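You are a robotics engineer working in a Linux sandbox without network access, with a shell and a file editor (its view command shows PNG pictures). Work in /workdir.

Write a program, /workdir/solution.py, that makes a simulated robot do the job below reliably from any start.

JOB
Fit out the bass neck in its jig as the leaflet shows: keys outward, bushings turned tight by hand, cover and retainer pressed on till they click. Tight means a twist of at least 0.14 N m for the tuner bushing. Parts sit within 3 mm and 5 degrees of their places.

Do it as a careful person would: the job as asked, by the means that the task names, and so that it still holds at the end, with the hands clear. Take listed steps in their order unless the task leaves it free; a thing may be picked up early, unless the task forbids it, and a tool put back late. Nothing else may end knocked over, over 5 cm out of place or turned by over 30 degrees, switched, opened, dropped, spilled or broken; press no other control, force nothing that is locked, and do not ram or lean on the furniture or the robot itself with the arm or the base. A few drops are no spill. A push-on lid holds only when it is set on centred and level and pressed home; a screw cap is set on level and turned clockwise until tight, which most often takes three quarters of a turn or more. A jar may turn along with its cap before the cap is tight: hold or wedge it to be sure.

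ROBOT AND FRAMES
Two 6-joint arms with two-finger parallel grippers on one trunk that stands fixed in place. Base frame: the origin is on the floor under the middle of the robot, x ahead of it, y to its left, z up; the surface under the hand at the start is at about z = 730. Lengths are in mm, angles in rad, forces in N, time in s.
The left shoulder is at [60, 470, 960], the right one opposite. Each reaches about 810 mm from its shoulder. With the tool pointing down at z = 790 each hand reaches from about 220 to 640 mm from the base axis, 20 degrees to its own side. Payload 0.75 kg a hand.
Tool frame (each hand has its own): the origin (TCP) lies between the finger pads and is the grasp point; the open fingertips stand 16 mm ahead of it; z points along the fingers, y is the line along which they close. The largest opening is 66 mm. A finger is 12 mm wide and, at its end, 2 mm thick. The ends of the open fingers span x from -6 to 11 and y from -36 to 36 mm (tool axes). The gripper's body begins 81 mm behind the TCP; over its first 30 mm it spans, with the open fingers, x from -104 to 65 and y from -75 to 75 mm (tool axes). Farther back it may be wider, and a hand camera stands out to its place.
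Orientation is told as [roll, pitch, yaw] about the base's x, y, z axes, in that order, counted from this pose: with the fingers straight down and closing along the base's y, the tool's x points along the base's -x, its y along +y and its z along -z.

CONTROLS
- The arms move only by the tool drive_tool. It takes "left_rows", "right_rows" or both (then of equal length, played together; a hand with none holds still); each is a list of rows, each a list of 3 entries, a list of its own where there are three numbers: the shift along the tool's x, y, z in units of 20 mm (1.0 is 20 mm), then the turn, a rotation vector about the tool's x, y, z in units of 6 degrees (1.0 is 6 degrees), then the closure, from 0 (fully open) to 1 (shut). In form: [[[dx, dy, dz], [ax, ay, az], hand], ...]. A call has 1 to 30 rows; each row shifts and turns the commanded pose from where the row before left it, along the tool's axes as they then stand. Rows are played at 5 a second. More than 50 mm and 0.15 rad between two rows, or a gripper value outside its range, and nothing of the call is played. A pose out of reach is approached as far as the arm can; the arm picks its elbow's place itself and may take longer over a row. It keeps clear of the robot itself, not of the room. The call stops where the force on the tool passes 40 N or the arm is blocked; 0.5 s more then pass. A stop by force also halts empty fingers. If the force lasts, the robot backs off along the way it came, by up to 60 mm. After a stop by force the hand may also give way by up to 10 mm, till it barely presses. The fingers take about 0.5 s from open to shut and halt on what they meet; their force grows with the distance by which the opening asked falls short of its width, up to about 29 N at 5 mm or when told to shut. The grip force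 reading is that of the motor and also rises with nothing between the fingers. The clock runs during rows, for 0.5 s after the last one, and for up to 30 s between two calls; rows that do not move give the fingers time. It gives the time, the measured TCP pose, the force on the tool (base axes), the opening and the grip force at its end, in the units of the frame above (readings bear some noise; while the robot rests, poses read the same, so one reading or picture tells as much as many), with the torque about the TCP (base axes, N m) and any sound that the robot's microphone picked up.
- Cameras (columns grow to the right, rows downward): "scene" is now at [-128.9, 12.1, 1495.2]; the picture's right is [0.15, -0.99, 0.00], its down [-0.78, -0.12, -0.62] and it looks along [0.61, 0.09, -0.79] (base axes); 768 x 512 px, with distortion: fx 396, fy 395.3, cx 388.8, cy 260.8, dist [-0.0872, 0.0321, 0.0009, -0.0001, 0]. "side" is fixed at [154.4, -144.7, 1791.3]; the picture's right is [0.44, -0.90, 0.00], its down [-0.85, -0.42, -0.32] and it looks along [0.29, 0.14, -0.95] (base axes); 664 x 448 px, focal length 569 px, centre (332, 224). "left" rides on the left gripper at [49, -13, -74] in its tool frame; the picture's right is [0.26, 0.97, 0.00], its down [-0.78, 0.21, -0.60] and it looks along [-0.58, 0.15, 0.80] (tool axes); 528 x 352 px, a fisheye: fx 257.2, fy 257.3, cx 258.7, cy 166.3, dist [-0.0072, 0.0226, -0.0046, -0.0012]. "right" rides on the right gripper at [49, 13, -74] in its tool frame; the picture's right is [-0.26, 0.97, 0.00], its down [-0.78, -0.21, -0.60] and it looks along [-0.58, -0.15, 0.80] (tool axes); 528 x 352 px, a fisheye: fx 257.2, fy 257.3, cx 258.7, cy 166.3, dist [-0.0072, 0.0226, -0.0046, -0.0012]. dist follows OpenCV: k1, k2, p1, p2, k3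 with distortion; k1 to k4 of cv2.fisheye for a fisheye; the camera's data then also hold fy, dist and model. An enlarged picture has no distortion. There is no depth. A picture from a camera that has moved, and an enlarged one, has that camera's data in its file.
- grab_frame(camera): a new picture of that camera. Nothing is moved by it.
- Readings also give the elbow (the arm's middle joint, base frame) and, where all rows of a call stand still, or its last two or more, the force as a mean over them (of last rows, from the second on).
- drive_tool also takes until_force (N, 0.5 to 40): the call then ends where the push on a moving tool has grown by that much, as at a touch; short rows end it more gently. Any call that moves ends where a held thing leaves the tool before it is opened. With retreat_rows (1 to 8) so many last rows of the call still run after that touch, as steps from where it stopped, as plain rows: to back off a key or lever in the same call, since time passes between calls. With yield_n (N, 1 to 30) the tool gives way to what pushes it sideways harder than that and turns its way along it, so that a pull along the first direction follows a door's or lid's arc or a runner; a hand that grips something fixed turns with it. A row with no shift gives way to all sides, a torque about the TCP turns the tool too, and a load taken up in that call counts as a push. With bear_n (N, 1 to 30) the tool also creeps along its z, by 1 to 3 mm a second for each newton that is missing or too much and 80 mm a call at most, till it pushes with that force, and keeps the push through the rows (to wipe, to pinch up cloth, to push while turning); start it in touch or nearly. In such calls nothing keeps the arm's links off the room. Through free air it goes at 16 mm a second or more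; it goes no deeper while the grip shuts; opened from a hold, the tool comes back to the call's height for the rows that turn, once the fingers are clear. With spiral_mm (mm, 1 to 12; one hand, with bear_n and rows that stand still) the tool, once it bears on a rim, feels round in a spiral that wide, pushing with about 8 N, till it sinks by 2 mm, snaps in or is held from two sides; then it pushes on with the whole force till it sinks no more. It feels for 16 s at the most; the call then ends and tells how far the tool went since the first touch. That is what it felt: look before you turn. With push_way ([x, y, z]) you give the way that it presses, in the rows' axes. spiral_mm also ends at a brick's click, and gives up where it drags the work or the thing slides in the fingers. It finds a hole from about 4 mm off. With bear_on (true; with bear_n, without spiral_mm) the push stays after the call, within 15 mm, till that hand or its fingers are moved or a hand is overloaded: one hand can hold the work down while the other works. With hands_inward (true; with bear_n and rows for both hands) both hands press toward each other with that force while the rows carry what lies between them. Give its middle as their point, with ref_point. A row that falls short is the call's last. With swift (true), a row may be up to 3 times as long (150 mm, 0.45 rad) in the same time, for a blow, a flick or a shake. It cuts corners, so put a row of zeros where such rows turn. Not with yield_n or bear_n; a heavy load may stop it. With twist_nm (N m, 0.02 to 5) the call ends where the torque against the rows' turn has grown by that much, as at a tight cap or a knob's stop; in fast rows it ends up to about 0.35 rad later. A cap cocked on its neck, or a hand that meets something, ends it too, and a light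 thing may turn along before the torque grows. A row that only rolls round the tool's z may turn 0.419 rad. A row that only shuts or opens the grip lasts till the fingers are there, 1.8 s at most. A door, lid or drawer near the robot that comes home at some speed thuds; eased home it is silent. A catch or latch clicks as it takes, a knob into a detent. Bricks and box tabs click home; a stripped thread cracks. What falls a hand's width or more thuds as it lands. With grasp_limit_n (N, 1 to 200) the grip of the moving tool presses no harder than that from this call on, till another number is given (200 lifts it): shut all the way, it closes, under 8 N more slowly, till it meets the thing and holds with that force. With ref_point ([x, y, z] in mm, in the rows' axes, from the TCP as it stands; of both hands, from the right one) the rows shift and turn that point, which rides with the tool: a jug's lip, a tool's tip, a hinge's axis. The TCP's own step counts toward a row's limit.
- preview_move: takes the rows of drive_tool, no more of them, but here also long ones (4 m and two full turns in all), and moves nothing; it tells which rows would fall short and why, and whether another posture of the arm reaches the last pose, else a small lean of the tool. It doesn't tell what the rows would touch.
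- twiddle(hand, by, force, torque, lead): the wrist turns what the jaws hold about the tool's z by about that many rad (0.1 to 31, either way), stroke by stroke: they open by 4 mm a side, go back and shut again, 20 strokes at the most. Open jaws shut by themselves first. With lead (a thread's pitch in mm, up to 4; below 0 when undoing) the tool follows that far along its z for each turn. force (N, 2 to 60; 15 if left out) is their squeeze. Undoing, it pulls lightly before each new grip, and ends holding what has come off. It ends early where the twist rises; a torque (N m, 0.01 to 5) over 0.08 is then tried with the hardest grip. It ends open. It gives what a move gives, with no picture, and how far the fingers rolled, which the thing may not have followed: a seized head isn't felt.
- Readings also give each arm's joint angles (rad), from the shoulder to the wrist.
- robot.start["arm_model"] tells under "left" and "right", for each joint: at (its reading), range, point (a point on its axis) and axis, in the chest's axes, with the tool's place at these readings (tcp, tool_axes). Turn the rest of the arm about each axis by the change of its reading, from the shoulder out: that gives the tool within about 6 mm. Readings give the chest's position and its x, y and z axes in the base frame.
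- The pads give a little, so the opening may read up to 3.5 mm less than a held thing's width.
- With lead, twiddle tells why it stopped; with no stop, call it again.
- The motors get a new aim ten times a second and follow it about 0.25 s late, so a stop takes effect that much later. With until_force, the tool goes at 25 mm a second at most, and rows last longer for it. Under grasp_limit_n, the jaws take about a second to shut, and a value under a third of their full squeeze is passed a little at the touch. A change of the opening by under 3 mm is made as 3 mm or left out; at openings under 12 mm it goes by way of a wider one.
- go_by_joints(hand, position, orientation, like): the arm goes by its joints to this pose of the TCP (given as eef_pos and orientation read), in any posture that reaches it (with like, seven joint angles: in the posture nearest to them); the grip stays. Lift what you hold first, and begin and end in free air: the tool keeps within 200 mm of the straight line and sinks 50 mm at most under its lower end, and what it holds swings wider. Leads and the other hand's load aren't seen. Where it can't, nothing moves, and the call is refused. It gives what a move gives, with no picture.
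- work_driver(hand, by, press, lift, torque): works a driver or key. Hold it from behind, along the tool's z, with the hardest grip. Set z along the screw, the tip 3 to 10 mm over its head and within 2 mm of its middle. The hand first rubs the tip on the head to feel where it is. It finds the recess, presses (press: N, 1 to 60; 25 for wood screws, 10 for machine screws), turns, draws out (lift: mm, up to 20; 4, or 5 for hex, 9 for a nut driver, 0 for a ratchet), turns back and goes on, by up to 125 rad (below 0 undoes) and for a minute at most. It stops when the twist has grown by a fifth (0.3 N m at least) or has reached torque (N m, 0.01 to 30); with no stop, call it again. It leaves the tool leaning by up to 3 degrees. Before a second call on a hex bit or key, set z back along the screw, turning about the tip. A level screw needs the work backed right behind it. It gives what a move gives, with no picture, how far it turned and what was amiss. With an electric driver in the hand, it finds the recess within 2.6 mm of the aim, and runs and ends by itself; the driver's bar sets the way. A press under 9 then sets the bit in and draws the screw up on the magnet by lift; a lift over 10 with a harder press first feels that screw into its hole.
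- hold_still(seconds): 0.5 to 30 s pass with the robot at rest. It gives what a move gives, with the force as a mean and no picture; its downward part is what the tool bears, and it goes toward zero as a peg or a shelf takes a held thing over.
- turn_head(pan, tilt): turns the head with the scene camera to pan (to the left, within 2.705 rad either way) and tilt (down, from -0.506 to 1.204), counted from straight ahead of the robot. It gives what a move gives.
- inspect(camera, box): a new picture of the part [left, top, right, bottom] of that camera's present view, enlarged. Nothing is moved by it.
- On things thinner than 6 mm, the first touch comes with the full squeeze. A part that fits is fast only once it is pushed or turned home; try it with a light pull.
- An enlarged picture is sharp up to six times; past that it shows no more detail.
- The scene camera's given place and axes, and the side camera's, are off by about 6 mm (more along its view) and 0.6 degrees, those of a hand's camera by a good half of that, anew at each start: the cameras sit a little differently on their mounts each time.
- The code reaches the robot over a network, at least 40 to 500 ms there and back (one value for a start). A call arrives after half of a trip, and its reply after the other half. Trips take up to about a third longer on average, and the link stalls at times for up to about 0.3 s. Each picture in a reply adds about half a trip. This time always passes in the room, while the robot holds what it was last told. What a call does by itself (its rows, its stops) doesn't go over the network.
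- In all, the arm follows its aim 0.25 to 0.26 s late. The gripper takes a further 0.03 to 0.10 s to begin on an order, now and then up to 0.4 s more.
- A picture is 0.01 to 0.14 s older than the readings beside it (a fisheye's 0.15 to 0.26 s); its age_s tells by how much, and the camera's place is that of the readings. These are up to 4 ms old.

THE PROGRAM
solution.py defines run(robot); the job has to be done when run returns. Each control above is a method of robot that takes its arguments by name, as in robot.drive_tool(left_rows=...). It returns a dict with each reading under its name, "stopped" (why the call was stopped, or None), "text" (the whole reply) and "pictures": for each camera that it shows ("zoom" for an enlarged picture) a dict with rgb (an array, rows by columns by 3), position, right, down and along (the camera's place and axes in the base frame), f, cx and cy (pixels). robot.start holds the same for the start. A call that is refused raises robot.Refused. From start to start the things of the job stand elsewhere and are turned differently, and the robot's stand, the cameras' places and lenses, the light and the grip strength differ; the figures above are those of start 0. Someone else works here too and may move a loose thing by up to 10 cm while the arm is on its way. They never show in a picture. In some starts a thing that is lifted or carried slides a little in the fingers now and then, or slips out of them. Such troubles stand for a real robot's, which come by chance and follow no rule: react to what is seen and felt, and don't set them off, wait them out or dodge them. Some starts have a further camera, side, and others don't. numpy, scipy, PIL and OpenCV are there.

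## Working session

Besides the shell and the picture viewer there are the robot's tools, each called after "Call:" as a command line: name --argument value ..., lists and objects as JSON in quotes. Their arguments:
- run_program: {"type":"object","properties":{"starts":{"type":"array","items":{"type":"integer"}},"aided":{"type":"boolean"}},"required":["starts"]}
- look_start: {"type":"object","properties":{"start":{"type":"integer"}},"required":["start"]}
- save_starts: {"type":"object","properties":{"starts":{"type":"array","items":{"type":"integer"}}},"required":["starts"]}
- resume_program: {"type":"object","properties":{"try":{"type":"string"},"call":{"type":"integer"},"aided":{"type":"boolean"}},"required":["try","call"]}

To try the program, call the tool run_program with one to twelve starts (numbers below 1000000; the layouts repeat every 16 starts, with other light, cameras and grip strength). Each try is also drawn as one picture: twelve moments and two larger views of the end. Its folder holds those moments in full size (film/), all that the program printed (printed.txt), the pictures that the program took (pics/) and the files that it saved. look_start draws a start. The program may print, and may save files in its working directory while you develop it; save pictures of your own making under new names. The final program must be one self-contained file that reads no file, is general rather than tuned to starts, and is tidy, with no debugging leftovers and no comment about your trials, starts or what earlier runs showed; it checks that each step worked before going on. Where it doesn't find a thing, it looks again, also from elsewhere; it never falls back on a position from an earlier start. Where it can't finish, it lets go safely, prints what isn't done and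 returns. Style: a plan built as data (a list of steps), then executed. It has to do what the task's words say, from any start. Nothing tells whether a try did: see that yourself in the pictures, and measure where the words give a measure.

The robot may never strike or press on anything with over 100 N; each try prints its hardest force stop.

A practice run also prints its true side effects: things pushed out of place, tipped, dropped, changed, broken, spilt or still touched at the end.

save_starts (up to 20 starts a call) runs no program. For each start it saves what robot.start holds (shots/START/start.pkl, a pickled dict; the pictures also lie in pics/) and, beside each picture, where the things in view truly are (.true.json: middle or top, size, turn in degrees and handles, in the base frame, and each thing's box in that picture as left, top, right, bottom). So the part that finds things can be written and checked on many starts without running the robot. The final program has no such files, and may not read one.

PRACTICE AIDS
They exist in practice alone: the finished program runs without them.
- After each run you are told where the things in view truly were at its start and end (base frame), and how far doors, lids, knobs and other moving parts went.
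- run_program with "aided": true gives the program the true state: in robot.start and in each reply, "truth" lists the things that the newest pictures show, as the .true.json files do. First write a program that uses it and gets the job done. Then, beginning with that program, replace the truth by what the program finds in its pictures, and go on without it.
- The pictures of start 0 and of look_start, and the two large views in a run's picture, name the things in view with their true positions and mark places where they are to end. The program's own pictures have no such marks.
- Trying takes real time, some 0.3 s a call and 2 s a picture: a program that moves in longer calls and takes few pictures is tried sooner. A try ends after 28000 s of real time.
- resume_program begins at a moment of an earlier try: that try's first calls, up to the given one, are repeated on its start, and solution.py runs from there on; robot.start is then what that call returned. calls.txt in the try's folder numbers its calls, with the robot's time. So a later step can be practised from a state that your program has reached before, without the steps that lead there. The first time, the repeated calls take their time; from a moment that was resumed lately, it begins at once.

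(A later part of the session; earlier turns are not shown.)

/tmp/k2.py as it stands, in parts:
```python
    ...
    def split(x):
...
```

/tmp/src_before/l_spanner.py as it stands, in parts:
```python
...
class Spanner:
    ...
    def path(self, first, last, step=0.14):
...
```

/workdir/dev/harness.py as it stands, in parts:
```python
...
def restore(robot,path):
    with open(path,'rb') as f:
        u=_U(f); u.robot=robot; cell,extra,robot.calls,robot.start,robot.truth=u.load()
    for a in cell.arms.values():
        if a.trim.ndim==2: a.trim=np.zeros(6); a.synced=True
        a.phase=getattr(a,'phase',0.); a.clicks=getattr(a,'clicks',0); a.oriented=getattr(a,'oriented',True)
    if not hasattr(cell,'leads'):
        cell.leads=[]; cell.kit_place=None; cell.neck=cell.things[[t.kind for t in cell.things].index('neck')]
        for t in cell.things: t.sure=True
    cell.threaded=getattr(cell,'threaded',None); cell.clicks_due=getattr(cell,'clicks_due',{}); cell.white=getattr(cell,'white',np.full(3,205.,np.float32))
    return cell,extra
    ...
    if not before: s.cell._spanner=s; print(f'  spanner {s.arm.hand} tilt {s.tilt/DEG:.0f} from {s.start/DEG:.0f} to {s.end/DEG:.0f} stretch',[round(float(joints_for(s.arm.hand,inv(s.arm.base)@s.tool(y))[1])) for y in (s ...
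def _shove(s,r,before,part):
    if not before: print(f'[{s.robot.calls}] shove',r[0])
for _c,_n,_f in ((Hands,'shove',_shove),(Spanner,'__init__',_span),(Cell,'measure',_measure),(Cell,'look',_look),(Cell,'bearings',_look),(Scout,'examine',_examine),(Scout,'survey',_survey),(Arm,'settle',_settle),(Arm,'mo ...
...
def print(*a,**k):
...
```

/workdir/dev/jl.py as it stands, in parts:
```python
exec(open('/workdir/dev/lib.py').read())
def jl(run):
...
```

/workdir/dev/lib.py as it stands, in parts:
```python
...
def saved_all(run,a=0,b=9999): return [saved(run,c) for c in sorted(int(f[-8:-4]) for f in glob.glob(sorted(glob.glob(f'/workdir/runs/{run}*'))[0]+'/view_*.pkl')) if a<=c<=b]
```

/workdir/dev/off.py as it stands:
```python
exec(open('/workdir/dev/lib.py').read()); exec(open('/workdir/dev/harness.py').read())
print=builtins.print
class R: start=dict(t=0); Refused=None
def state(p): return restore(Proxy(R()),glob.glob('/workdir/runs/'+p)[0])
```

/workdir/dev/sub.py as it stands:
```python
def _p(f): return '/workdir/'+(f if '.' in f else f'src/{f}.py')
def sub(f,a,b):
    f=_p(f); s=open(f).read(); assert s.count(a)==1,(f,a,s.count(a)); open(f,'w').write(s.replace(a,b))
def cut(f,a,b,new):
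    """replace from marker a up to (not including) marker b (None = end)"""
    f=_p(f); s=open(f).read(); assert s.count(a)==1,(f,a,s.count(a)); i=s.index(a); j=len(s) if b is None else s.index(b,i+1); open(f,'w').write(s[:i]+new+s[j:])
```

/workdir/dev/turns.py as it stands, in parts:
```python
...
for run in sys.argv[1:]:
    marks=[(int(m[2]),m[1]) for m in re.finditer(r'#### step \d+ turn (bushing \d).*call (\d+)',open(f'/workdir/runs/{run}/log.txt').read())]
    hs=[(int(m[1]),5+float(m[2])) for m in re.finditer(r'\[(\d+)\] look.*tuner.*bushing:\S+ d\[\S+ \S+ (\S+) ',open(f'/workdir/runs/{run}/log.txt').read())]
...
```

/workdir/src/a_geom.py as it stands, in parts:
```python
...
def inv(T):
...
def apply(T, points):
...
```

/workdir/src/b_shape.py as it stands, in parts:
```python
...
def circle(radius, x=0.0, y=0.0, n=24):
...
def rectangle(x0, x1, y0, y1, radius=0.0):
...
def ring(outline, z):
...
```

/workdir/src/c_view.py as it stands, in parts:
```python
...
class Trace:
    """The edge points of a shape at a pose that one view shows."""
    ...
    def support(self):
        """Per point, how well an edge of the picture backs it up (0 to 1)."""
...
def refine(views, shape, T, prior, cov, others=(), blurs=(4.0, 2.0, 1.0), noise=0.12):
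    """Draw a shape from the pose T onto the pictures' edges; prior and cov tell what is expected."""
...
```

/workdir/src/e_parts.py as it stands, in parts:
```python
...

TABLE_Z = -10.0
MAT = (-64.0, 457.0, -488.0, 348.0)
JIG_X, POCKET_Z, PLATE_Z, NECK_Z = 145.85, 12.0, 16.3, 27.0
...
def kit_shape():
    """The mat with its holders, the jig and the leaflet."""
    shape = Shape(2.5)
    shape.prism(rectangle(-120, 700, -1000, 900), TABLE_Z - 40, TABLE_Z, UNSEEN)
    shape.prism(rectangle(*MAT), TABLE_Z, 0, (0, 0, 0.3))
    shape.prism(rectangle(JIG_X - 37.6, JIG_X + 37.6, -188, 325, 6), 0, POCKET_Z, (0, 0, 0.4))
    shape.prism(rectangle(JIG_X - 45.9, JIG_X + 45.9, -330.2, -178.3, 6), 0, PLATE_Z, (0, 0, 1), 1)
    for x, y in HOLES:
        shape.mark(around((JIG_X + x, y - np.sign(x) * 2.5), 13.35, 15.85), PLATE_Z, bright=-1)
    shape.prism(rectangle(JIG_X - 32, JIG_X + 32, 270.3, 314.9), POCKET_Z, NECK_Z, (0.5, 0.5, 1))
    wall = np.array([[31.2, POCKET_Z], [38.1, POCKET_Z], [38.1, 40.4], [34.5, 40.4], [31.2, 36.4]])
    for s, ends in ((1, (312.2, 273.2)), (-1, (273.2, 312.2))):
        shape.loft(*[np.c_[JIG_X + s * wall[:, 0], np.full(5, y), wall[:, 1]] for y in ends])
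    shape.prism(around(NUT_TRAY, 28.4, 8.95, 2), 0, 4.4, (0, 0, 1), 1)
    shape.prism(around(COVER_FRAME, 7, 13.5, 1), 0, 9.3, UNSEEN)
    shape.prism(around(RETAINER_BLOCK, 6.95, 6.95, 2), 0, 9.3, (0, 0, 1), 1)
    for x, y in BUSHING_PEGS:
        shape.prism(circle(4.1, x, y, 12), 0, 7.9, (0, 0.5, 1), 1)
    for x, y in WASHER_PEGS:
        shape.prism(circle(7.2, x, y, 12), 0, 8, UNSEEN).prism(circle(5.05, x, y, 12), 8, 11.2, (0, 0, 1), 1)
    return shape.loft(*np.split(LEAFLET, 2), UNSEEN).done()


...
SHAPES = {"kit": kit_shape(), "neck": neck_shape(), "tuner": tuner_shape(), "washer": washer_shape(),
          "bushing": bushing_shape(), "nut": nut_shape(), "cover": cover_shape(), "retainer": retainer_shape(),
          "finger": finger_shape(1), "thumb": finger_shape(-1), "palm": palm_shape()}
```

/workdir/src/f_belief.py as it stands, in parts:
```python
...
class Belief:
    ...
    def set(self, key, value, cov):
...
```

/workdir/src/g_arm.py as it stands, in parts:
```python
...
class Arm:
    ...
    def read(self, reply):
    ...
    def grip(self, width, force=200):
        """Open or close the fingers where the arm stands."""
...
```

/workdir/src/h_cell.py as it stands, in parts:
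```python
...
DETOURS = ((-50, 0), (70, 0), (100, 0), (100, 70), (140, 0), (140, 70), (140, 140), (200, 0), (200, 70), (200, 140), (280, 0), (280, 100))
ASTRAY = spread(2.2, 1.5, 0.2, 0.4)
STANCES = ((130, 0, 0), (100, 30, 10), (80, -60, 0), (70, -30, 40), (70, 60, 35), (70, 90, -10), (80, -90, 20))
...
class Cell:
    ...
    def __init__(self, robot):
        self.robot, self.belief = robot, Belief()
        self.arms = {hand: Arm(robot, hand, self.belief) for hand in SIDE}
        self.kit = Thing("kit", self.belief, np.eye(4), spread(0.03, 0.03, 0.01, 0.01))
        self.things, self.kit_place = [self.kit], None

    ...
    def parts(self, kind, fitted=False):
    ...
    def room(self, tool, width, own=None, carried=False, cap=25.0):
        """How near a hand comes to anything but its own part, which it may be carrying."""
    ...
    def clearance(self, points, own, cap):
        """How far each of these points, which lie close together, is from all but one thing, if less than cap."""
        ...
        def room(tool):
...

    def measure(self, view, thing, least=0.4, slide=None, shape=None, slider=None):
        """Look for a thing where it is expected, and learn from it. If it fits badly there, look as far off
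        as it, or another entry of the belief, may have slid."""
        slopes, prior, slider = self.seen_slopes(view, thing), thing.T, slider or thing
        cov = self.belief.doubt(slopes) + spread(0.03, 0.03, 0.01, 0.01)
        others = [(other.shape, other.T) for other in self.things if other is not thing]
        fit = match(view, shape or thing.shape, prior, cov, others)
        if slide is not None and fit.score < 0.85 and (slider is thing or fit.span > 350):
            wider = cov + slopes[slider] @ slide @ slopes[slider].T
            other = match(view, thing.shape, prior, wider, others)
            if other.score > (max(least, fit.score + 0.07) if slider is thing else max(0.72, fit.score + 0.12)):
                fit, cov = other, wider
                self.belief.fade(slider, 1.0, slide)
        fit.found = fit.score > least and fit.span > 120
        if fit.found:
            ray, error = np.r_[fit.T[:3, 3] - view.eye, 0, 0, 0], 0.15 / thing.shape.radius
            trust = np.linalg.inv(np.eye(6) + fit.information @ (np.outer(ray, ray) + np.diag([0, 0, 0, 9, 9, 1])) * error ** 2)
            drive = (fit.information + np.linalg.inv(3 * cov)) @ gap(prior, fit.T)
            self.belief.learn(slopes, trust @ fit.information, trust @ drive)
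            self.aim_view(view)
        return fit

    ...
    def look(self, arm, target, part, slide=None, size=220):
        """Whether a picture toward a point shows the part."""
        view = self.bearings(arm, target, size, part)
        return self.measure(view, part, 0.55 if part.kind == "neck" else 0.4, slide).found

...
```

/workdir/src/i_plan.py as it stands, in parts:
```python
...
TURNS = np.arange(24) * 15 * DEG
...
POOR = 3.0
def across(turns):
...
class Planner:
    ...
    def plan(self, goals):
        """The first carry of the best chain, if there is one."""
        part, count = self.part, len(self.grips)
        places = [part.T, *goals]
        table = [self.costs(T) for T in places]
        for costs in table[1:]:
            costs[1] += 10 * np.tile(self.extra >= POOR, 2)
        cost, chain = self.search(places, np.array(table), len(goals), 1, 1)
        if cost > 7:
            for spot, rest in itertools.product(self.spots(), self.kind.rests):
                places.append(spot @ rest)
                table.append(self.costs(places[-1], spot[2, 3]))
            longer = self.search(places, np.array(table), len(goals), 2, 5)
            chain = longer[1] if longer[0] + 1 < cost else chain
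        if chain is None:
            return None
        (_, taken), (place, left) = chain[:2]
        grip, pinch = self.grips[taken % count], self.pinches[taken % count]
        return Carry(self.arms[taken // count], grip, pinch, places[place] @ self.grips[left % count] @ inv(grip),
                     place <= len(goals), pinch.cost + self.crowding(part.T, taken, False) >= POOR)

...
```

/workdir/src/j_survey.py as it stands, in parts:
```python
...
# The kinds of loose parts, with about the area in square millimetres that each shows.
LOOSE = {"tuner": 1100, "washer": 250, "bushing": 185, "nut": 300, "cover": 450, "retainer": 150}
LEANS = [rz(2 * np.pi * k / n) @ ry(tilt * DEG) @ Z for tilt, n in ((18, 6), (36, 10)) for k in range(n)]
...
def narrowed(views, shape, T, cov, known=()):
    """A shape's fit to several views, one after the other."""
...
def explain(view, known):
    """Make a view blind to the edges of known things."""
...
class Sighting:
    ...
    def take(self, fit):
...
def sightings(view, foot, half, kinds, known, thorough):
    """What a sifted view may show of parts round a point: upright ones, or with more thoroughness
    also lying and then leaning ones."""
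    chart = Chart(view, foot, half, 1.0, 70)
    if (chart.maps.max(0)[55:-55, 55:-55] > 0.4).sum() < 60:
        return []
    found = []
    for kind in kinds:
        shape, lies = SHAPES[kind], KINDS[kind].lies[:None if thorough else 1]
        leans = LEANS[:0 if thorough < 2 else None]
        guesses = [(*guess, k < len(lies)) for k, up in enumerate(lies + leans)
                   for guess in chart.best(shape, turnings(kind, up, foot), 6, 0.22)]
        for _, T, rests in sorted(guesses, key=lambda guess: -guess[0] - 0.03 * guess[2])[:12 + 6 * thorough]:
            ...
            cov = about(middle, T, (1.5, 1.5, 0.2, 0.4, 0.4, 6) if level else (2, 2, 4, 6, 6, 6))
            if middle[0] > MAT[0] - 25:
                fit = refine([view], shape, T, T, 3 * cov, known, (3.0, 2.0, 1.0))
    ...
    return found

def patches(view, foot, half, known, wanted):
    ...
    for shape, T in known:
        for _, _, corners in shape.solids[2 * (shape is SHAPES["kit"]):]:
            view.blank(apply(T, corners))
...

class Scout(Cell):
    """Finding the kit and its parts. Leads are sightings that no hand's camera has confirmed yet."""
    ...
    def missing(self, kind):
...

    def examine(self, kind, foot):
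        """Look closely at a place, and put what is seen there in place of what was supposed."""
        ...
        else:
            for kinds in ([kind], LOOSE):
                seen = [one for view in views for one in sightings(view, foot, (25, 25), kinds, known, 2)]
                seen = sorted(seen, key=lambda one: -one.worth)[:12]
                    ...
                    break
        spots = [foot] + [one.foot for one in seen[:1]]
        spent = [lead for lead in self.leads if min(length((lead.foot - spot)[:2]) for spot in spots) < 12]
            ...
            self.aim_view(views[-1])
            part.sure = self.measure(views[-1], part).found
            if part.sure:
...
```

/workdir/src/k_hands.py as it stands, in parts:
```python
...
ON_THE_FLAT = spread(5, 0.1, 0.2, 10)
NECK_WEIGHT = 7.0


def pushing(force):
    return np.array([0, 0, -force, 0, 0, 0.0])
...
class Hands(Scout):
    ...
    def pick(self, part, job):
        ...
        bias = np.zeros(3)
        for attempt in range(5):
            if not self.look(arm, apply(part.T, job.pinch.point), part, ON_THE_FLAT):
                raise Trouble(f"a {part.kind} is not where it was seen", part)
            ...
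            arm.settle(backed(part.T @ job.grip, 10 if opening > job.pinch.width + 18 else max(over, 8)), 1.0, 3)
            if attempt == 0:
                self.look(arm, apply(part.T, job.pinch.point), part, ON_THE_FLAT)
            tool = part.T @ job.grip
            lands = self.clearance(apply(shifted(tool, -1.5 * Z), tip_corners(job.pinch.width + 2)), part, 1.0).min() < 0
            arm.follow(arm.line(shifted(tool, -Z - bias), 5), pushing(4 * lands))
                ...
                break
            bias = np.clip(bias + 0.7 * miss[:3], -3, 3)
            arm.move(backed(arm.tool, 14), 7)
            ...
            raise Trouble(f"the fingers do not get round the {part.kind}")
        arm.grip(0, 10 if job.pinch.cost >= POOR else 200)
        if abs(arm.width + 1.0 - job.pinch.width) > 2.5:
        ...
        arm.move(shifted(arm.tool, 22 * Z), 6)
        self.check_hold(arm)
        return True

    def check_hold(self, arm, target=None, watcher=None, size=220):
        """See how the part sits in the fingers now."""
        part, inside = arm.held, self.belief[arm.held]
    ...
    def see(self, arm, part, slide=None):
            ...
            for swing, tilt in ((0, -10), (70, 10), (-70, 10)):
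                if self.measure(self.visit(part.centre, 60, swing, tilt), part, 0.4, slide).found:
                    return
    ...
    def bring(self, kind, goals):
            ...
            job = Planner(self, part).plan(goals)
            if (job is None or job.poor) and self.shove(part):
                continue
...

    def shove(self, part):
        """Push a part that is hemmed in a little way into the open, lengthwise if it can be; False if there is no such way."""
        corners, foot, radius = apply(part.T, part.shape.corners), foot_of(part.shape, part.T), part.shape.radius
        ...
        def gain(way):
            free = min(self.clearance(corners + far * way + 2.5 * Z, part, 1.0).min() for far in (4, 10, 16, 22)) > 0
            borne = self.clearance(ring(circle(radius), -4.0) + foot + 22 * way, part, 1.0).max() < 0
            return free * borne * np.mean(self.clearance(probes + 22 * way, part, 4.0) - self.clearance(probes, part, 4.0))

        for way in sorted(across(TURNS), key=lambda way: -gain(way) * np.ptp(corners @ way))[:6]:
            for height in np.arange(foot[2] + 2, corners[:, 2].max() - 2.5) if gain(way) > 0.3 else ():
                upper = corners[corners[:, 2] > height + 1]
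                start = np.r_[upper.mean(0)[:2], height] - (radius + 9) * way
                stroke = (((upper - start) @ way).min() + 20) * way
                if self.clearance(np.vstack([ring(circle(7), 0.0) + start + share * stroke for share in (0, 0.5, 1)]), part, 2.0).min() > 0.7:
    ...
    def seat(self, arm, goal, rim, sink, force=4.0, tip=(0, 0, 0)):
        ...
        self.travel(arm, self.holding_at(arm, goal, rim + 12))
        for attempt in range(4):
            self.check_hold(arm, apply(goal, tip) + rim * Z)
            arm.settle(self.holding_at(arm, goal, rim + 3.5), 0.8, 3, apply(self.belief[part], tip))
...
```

View /tmp/a.png

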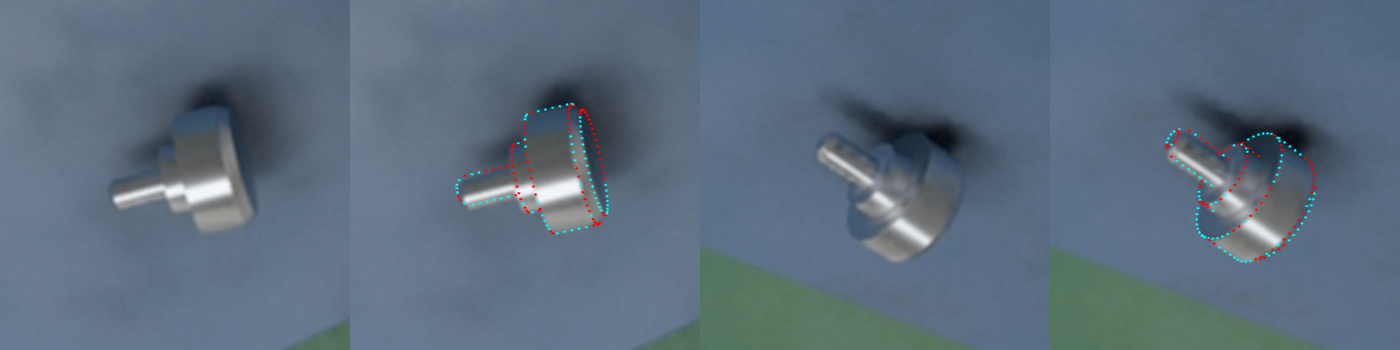

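```bash
cd /workdir; cat > /tmp/ed.py <<'E'
exec(open('/workdir/dev/sub.py').read())
sub('e_parts','TABLE_Z = -10.0\n','TABLE_X, TABLE_Z = -82.0, -10.0\n')
sub('e_parts','rectangle(-120, 700, -1000, 900)','rectangle(TABLE_X, 700, -1000, 900)')
sub('j_survey','if middle[0] > MAT[0] - 25:','if middle[0] > TABLE_X:')
sub('j_survey','shape.solids[2 * (shape is SHAPES["kit"]):]','shape.solids[3 * (shape is SHAPES["kit"]):]')
sub('j_survey','class Scout(Cell):','''def credible(one, views, known):
    """Whether edges of all directions back a sighting up, and it lies where a part can lie."""
    weakest = []
    for trace in (Trace(view, one.shape, one.T, known) for view in views):
        if len(trace.uv):
            facing = (trace.normals @ np.array(across(TURNS[:12]))[:, :2].T) ** 2 * trace.span[:, None]
            weakest.append((trace.support() @ facing / (facing.sum(0) + 1e-9)).min())
    corners = apply(one.T, one.shape.corners)
    sunk = one.T[2, 2] < 0.97 and min(shape.clearance(apply(inv(T), corners), 1.0).min() for shape, T in known) < -2.5
    return one.worth > 60 and np.mean(weakest) > 0.6 * one.score > 0.6 * FAINTEST[one.kind] and one.foot[0] > TABLE_X and not sunk


def identified(views, foot, expected, others, known):
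    """The part that several views show best round a point, be it of the expected kind or of another."""
    seen = []
    for kinds in ([expected], others):
        guesses = [one for view in views for one in sightings(view, foot, (25, 25), kinds, known, 2)]
        for one in sorted(guesses, key=lambda one: -one.worth)[:14]:
            T = refine(views, one.shape, one.T, one.T, 6 * one.cov, known, (12.0, 8.0, 5.0, 3.0, 1.5)).T
            one.take(narrowed(views, one.shape, T, 0.1 * one.cov, known))
            seen += [one] * bool(credible(one, views, known) and (one.kind == expected or one.score > 0.52))
        seen.sort(key=lambda one: -one.worth * (1.5 if one.kind == expected else 1))
        if seen and seen[0].score > 0.55:
            break
    return seen


class Scout(Cell):''')
cut('j_survey','''        else:
            for kinds in ([kind], LOOSE):''','        spots = [foot]','''        else:
            seen = identified(views, foot, kind, [other for other in self.unconfirmed() if other != kind], known)
''')
sub('j_survey','''    def examine(self, kind, foot):''','''    def unconfirmed(self):
        return [kind for kind in LOOSE if sum(part.sure for part in self.parts(kind)) < self.missing(kind)]

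    def examine(self, kind, foot):''')
sub('j_survey','part.sure = self.measure(views[-1], part).found','part.sure = self.measure(views[-1], part, FAINTEST[part.kind]).found')
sub('h_cell','return self.measure(view, part, 0.55 if part.kind == "neck" else 0.4, slide).found','return self.measure(view, part, FAINTEST[part.kind], slide).found')
sub('h_cell','def measure(self, view, thing, least=0.4,','def measure(self, view, thing, least,')
sub('h_cell','ASTRAY = ','''# The least share of its edges by which a thing is recognised.
FAINTEST = {"neck": 0.55, "tuner": 0.4, "washer": 0.4, "bushing": 0.4, "nut": 0.4, "cover": 0.4, "retainer": 0.33}
ASTRAY = ''')
sub('k_hands','part, 0.4, slide).found','part, FAINTEST[part.kind], slide).found')
# picking
sub('h_cell','self.things, self.kit_place = [self.kit], None','self.things, self.kit_place, self.grips_tried = [self.kit], None, []')
sub('i_plan','''        for costs in table[1:]:''','''        for tool in self.cell.grips_tried:
            apart = np.linalg.norm((part.T @ self.grips - tool) * (20, 20, 20, 1), axis=(1, 2))
            table[0][0] += 1.5 * np.tile(apart < 14, 2)
        for costs in table[1:]:''')
sub('k_hands','for attempt in range(5):\n            if not self.look(arm, apply(part.T, job.pinch.point)','for attempt in range(4):\n            if not self.look(arm, apply(part.T, job.pinch.point)')
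sub('k_hands','''            if attempt == 0:
                self.look(arm, apply(part.T, job.pinch.point), part, ON_THE_FLAT)
''','''            if attempt == 0:
                self.look(arm, apply(part.T, job.pinch.point), part, ON_THE_FLAT)
                self.grips_tried.append(part.T @ job.grip)
''')
sub('k_hands','bias = np.clip(bias + 0.7 * miss[:3], -3, 3)','bias = np.clip(bias + 0.7 * miss[:3], -3, (3, 3, 0.5 if lands else 1.5))')
sub('k_hands','arm.grip(0, 10 if job.pinch.cost >= POOR else 200)','arm.grip(0, 10 if part.kind in SKITTISH else 200)')
sub('k_hands','''        self.check_hold(arm)
        return True
''','''        self.check_hold(arm)
        if part.kind in SKITTISH and job.pinch.cost < POOR:
            arm.grip(0)
        return True
''')
sub('k_hands','NECK_WEIGHT = 7.0\n','''NECK_WEIGHT = 7.0
# Parts that a hard grip may shoot out of the fingers unless they sit well in them.
SKITTISH = ("nut", "cover", "retainer")
''')
sub('k_hands','if (job is None or job.poor) and self.shove(part):','if self.shove(part, 0.3) if job is None or job.poor else kind == "cover" and self.shove(part, 1.0):')
sub('k_hands','''    def shove(self, part):
        """Push a part that is hemmed in a little way into the open, lengthwise if it can be; False if there is no such way."""''','''    def shove(self, part, least):
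        """Push a part that is hemmed in a little way into the open, lengthwise if it can be;
        False if there is no way that gains it at least so much room."""''')
sub('k_hands','for far in (4, 10, 16, 22)) > 0','for far in (4, 10, 16, 22, 28)) > 0')
sub('k_hands','ring(circle(radius), -4.0) + foot + 22 * way','ring(circle(radius), -4.0) + foot + 28 * way')
sub('k_hands','self.clearance(probes + 22 * way','self.clearance(probes + 26 * way')
sub('k_hands','if gain(way) > 0.3 else ()','if gain(way) > least else ()')
sub('k_hands','.min() + 20) * way','.min() + 28) * way')
sub('dev/harness.py','def _shove(s,r,before,part):\n    if not before: print','def _shove(s,r,before,part,least):\n    if not before and r[0]: print')
sub('dev/harness.py',"    cell.threaded=getattr","    cell.grips_tried=getattr(cell,'grips_tried',[]); cell.threaded=getattr")
E
python /tmp/ed.py; cat > /tmp/w5.py <<'E'
exec(open('/workdir/dev/lib.py').read())
cases=[]
for run in sorted(glob.glob('/workdir/runs/051_*')):
    for m in re.finditer(r"\[(\d+)\] examine (\w+) \[(.*?)\] -> (.*?) calls ([46])",open(run+'/log.txt').read()):
        if m[2] in('cover','retainer','nut') : cases.append((os.path.basename(run),int(m[1]),m[2],np.array(m[3].split(),float),re.sub(r'array|\s+','',m[4])[:60]))
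keep=[];seenk=set()
for c in cases:
    k=(c[0],c[2],tuple((c[3][:2]//25).astype(int)))
    if k not in seenk and not (c[0]=='051_start11' and ('washer' in c[4] or 'bushing' in c[4]) and c[1]>210): keep.append(c)
    seenk.add(k)
_cred=credible
for run,c,kind,foot,old in keep[int(sys.argv[1])::2]:
    vs=[v for v in saved_all(run,c-3,c)][-2:]; known=[(SHAPES[k],T) for k,T,sure,f in vs[0].things if sure or k not in LOOSE]
    for v in vs: explain(v,known)
    t0=time.time(); s=identified(vs,foot,kind,[k for k in LOOSE if k!=kind],known)
    print(run[4:],c,kind,foot,'old',old,'\n      new',*[f'{o.kind} {o.T[:3,3].round(1)} {o.T[2,:3].round(2)} {o.score:.2f} w{o.worth:.0f}' for o in s[:1]],'%.0fs'%(time.time()-t0),flush=True)
E
export OMP_NUM_THREADS=1; python /tmp/w5.py 0 > /tmp/o0 2>&1 & python /tmp/w5.py 1 > /tmp/o1 2>&1; wait; cat /tmp/o0 /tmp/o1 | tr -s ' ' | paste - - | cut -c1-210
```

```text
start0 111 cover [ -2. -501. -10.] old [('cover',([20.1,-500.3,-8.]),'up',([0.65,0.02,0.76]),65)][' 	 new cover [ 20.4 -500.5 -8. ] [0.64 0.02 0.77] 0.79 w429 3s
start11 85 retainer [147. -60. 12.] old []['nut:0.51/67!'] 	 new retainer [144.1 -69.2 19.9] [1. 0. 0.02] 0.44 w109 16s
start11 125 nut [ -60. -431. 3.] old [('nut',([-58.3,-431.8,0.6]),'up',([0.,0.07,1.]),-33)]['nut: 	 new nut [ -58.3 -432. 0.7] [0.01 0.05 1. ] 0.75 w464 3s
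start11 191 retainer [ 161. -392. -0.] old [('bushing',([151.9,-392.,0.1]),'up',([-0.,0.01,1.]),29)]['b 	 new bushing [ 151.9 -392.1 0.1] [-0. 0.01 1. ] 0.73 w557 18s
start11 201 retainer [ 72. 233. 0.] old [('washer',([71.7,229.9,8.5]),'up',([0.01,0.01,1.]),2)]['was 	 new washer [ 71.9 230.1 8.4] [0.02 0.01 1. ] 0.74 w455 21s
start11 227 cover [-89. 531. -10.] old []['nut:0.29/240!'] 	 new 17s
start11 483 retainer [-81. 371. -10.] old []['neck:0.86/732'] 	 new 22s
start11 625 retainer [219. 253. 15.] old []['kit:0.72/731'] 	 new 18s
start13 66 cover [ -4. -504. -10.] old [('cover',([-6.1,-498.4,-8.1]),'up',([0.2,0.19,0.96]),39)][' 	 new cover [ -5.9 -498.6 -8. ] [0.21 0.17 0.96] 0.67 w300 4s
start13 177 cover [-89. 515. -10.] old [][] 	 new 11s
start13 189 cover [-54. 352. -9.] old []['neck:0.91/522'] 	 new 20s
start13 199 cover [ -88. -499. -10.] old [('nut',([-83.1,-483.2,2.7]),'up',([-0.02,0.29,-0.96]),83)][ 	 new cover [ -68.2 -477.3 -1.8] [ 0.46 -0.06 0.88] 0.42 w104 19s
start13 207 cover [ 120. -499. -11.] old [('nut',([148.5,-498.3,-3.4]),'up',([0.01,0.98,0.21]),-179)] 	 new 21s
start14 75 cover [ 22. -503. -10.] old [('cover',([20.4,-523.9,-8.1]),'up',([0.62,-0.01,0.78]),18)] 	 new cover [ 20.4 -524.1 -8.1] [ 0.61 -0.01 0.79] 0.79 w474 4s
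start15 66 cover [ -53. -501. -11.] old [('cover',([-51.7,-498.6,-5.6]),'up',([-0.32,-0.07,0.94]),-1 	 new cover [ -51.9 -498.5 -6.8] [-0.33 -0.2 0.92] 0.71 w280 4s
start6 66 cover [ -57. -425. -1.] old []['cover:0.39/390!'] 	 new cover [ -57. -424.9 0.5] [-0. -0. 1.] 0.75 w339 4s
start8 104 cover [ -31. -466. -0.] old [('cover',([-30.2,-464.7,0.]),'up',([0.01,-0.01,1.]),91)]['c 	 new cover [ -30.1 -464.7 -0.1] [ 0.02 -0.02 1. ] 0.75 w229 2s
start1 66 cover [ -47. -462. -0.] old [('cover',([-46.8,-461.1,0.6]),'up',([0.,-0.,1.]),-83)]['cov 	 new cover [ -46.8 -461.1 0.6] [-0.01 -0. 1. ] 0.73 w419 3s
start11 117 cover [-62. 311. -11.] old [('nut',([-89.1,285.2,-7.6]),'up',([0.,1.,-0.05]),90)]['nut: 	 new 15s
start11 187 retainer [ 208. -442. -0.] old [('bushing',([205.4,-441.7,0.2]),'up',([-0.,-0.,1.]),24)]['b 	 new bushing [ 205.4 -442. 0.3] [-0. 0. 1.] 0.73 w558 22s
start11 197 retainer [ 69. 176. -0.] old [('washer',([71.8,174.,8.5]),'up',([0.01,-0.,1.]),3)]['washe 	 new washer [ 72. 174.2 8.4] [0.02 0. 1. ] 0.71 w417 23s
start11 205 retainer [70. 65. 0.] old [('washer',([71.8,62.,8.4]),'up',([0.02,-0.01,1.]),-2)]['was 	 new washer [72. 62.1 8.3] [ 0.02 -0.01 1. ] 0.70 w409 21s
start11 367 cover [ -4. -419. -0.] old [('cover',([-3.9,-419.3,0.4]),'up',([0.,0.01,1.]),-63)]['cov 	 new cover [ -3.8 -419.4 0.5] [-0.01 0.01 1. ] 0.71 w429 6s
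start11 621 retainer [258. 308. 0.] old [('tuner',([254.1,303.3,0.8]),'up',([-0.01,0.,1.]),87)]['tun 	 new tuner [254.3 303.8 0.1] [-0.01 0. 1. ] 0.65 w689 37s
start12 66 cover [ 13. -500. -10.] old [('cover',([13.1,-498.9,-7.9]),'up',([0.02,0.22,0.98]),0)][' 	 new cover [ 13.3 -499.1 -7.7] [0.04 0.21 0.98] 0.76 w354 7s
start13 85 cover [ -6. -500. -10.] old [('nut',([-26.1,-518.5,-7.2]),'up',([0.01,1.,-0.]),91)]['nut 	 new 29s
start13 183 cover [ -88. -362. -10.] old [('nut',([-57.5,-393.4,-5.9]),'up',([-0.02,0.93,-0.37]),-91) 	 new 19s
start13 195 cover [ 225. -493. -9.] old [('nut',([209.2,-498.1,-3.2]),'up',([-0.01,-0.99,0.15]),2)][ 	 new 23s
start13 203 cover [ -16. -445. -0.] old []['neck:0.90/585'] 	 new 24s
start13 224 cover [ -8. -122. 16.] old [('cover',([-8.8,-124.4,19.1]),'up',([-0.56,-0.09,0.82]),81) 	 new 23s
start14 101 cover [ 65. -141. -0.] old [('nut',([88.1,-156.6,3.1]),'up',([-0.02,0.6,0.8]),87)]['nut 	 new 18s
start5 66 cover [ -27. -494. -6.] old [('cover',([-30.8,-489.7,0.8]),'up',([0.03,-0.01,1.]),55)][' 	 new cover [ -30.8 -489.9 0.9] [ 0.03 -0.01 1. ] 0.67 w293 4s
start7 66 cover [ 16. -495. 0.] old [('cover',([23.6,-494.8,-4.7]),'up',([-0.04,-0.64,0.77]),173 	 new cover [ 23.6 -494.7 -3.3] [-0.03 -0.68 0.73] 0.64 w237 3s
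start9 66 cover [ -9. -483. 1.] old [('cover',([-8.1,-482.7,0.8]),'up',([-0.04,0.01,1.]),-174)][ 	 new cover [ -6.8 -482.1 -0.1] [-0.16 -0.09 0.98] 0.61 w253 3s
```

```bash
cd /workdir; cat > /tmp/ed.py <<'E'
exec(open('/workdir/dev/sub.py').read())
sub('j_survey','''            T = refine(views, one.shape, one.T, one.T, 6 * one.cov, known, (12.0, 8.0, 5.0, 3.0, 1.5)).T
            one.take(narrowed(views, one.shape, T, 0.1 * one.cov, known))
''','''            fits = [refine(views, one.shape, one.T, one.T, 6 * one.cov, known, (12.0, 8.0, 5.0, 3.0, 1.5)[k:]) for k in (0, 3)]
            one.take(max((narrowed(views, one.shape, fit.T, 0.1 * one.cov, known) for fit in fits), key=lambda fit: fit.score))
''')
sub('j_survey','''    return one.worth > 60 and np.mean(weakest) > 0.6 * one.score > 0.6 * FAINTEST[one.kind] and one.foot[0] > TABLE_X and not sunk''','''    backed = one.worth > 60 and one.score > FAINTEST[one.kind] + 0.08 and np.mean(weakest) > 0.6 * one.score
    return backed and one.foot[0] > TABLE_X and not sunk''')
sub('h_cell','"retainer": 0.33}','"retainer": 0.3}')
E
python /tmp/ed.py; sed -i "s/^_cred=credible/keep=[c for c in keep if c[1] in (66,85,199)]/" /tmp/w5.py; export OMP_NUM_THREADS=1; python /tmp/w5.py 0 > /tmp/o0 2>&1 & python /tmp/w5.py 1 > /tmp/o1 2>&1; wait; cat /tmp/o0 /tmp/o1 | tr -s ' ' | paste - - | sed 's/old.*new/new/' | cut -c1-210; cat dev/p16.py dev/s16.py dev/e19.py; ls dev/state_L*
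```

```text
start1 66 cover [ -47. -462. -0.] new cover [ -46.8 -461.1 0.6] [-0.01 -0. 1. ] 0.73 w419 6s
start12 66 cover [ 13. -500. -10.] new cover [ 13.3 -499.1 -7.7] [0.04 0.21 0.98] 0.76 w354 5s
start13 85 cover [ -6. -500. -10.] new 22s
start15 66 cover [ -53. -501. -11.] new cover [ -51.9 -498.5 -6.8] [-0.34 -0.2 0.92] 0.71 w282 6s
start6 66 cover [ -57. -425. -1.] new cover [ -57. -424.9 0.5] [-0. -0. 1.] 0.75 w339 4s
start9 66 cover [ -9. -483. 1.] new cover [ -8.1 -482.8 0.8] [-0.05 0.01 1. ] 0.72 w314 5s
start11 85 retainer [147. -60. 12.] new retainer [144.1 -69.2 19.8] [ 1. -0. 0.02] 0.44 w109 18s
start13 66 cover [ -4. -504. -10.] new cover [ -5.9 -498.6 -8. ] [0.21 0.17 0.96] 0.67 w300 5s
start13 199 cover [ -88. -499. -10.] new 19s
start5 66 cover [ -27. -494. -6.] new cover [ -30.8 -489.9 0.9] [ 0.03 -0.01 1. ] 0.67 w293 4s
start7 66 cover [ 16. -495. 0.] new cover [ 23.5 -494.7 -3.4] [-0.03 -0.68 0.73] 0.65 w241 4s
# offline planning of all parts from the surveyed layouts
exec(open('/workdir/dev/off.py').read())
print_=print; print=lambda *a,**k: None if str(a[0]).startswith(('[',' ')) else print_(*a,**k)
for L in map(int,sys.argv[1:]):
    f,_=restore(Proxy(R()),f'/workdir/dev/state_L{L}.pkl'); out=[]; t0=time.time()
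    def go(kind,goals,part=None):
        parts=f.parts(kind)
        if not parts: out.append('MISSING'+kind); return
        part=part or parts[0]; s=kind[0]
        for _ in range(6):
            j=Planner(f,part).plan(goals)
            if j is None: s+=f'!FAIL{part.T[:3,3].round()}{part.T[2,2]:.1f}'; break
            s+=j.arm.hand[0].upper()+str(round(max(angle_between((T@j.grip)[:3,2],-Z) for T in (part.T,j.goal))/DEG))+':%d'%(max(joints_for(j.arm.hand,inv(j.arm.base)@T@j.grip)[1] for T in (part.T,j.goal))/10); s+='~'*int(j.poor); part.put(j.goal,np.eye(6)*.01)
            if j.final: break
        else: s+='!LOOP'
        if '!' in s: part.put(goals[0],np.eye(6)*.01)
        part.fitted=True; out.append(s); return j if '!' not in s else None
    for part in [t for t in f.things if t.kind in list(LOOSE)[1:] and covered(apply(t.T,t.shape.corners))]:
        spots=[T for T in f.roomy(SIDINGS,part) if not covered(ring(circle(30,*T[:2,3]),0))]; out.append(f'CLEAR{part.T[:2,3].round()}{len(spots)}')
        go(part.kind,[T@r for T in spots[:4] for r in KINDS[part.kind].rests[:12]],part); part.fitted=False; out.append(f'{part.T[:2,3].round()}')
    if os.environ.get('C'): print(L,*out); continue
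    for k in range(5): go('tuner',f.vacant('tuner',POCKETS))
    for g in f.vacant('tuner',POCKETS): t=Thing('tuner',f.belief,g,np.eye(6)); t.fitted=True; f.things.append(t)
    go('neck',[NECK_HOME])
    for k in range(5): go('washer',f.posts('washer',FACE_Z,[0]))
    for k in range(5):
        j=go('bushing',f.posts('bushing',FACE_Z+WASHER_Z-TUBE_Z,TURNS[:4]))
        if j:
            try: sp=Spanner(f,j.arm,j.goal); out[-1]+=f'/{sp.tilt/DEG:.0f}x{(sp.start-sp.end)/DEG:.0f}:%d'%(joints_for(j.arm.hand,inv(j.arm.base)@sp.tool(sp.end))[1]/10)
            except Trouble: out[-1]+='/FAIL'
    go('nut',[f.neck.T@at(0,NUT_Y,SLOT_Z,a) for a in (0,np.pi)]); go('cover',[f.neck.T@at(0,COVER_Y,HEAD_Z-TAB_Z)]); go('retainer',[f.neck.T@at(*RETAINER_XY,HEAD_Z-PIN_Z)])
    print(L,*out,f'{time.time()-t0:.0f}s',flush=True)
# offline survey of layouts -> dev/S{L}.pkl
exec(open('/workdir/dev/off.py').read())
class Fake:
    def __init__(s,L):
        d=glob.glob(f'/workdir/runs/03[78]_start{96+L}')[0]; fs=sorted(glob.glob(d+'/pics/*.png')); s.fs=[f for f in fs if 'scene' in f][-1:]+[f for f in fs if 'zoom' in f]
        s.start=pickle.load(open('/workdir/shots/10/start.pkl','rb')); s.Refused=None
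    def turn_head(s,**k): return {'text':''}
    def grab_frame(s,camera): s.k=0; return {'text':'','pictures':{'scene':loadpic(s.fs[0])}}
    def inspect(s,**k): s.k+=1; return {'text':'','pictures':{'zoom':loadpic(s.fs[s.k])}}
Cell.park_both=lambda s:None; Cell.orient=lambda s,a:None
for L in map(int,sys.argv[1:]):
    f=Fitter(Proxy(Fake(L))); print('L',L,end=' '); f.survey()
    f.leads=[]; os.chdir('/workdir/dev'); checkpoint(f,f'L{L}')
def run(robot): drive(robot,attempts=3)
dev/state_L0.pkl
dev/state_L1.pkl
dev/state_L10.pkl
dev/state_L11.pkl
dev/state_L12.pkl
dev/state_L13.pkl
dev/state_L14.pkl
dev/state_L15.pkl
dev/state_L2.pkl
dev/state_L3.pkl
dev/state_L4.pkl
dev/state_L5.pkl
dev/state_L6.pkl
dev/state_L7.pkl
dev/state_L8.pkl
dev/state_L9.pkl
```

```bash
cd /workdir; export OMP_NUM_THREADS=1; timeout 500 python dev/p16.py 13 15 2>&1 | tail -5; dev/mk dev/e19.py
```

```text
13 tL45:55 tL40:55 tL25:52R20:51 tL15:51R20:52 tL20:50R25:53 nL5:51 wL40:55 wL40:55 wL11:50R15:51 wL10:50R20:50 wL0:50R25:51 bR10:50/0x180:52 bR15:51/15x120:53 bR15:52/20x120:53 bR20:51/25x120:54 bR25:53/30x60:53 nR40:56 cR35:55~ rR20:52 17s
15 tL25:53 tL25:53 tL35:54 tL35:54 tL40:56 nL0:45 wL25:53 wL26:53 wL30:55 wL35:54 wL40:56 bR5:50/0x180:51 bR10:51/0x180:54 bR15:52/15x120:53 bR15:52/20x120:54 bR25:53/25x60:54 nR35:56 cR40:55 rR20:52 10s
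```

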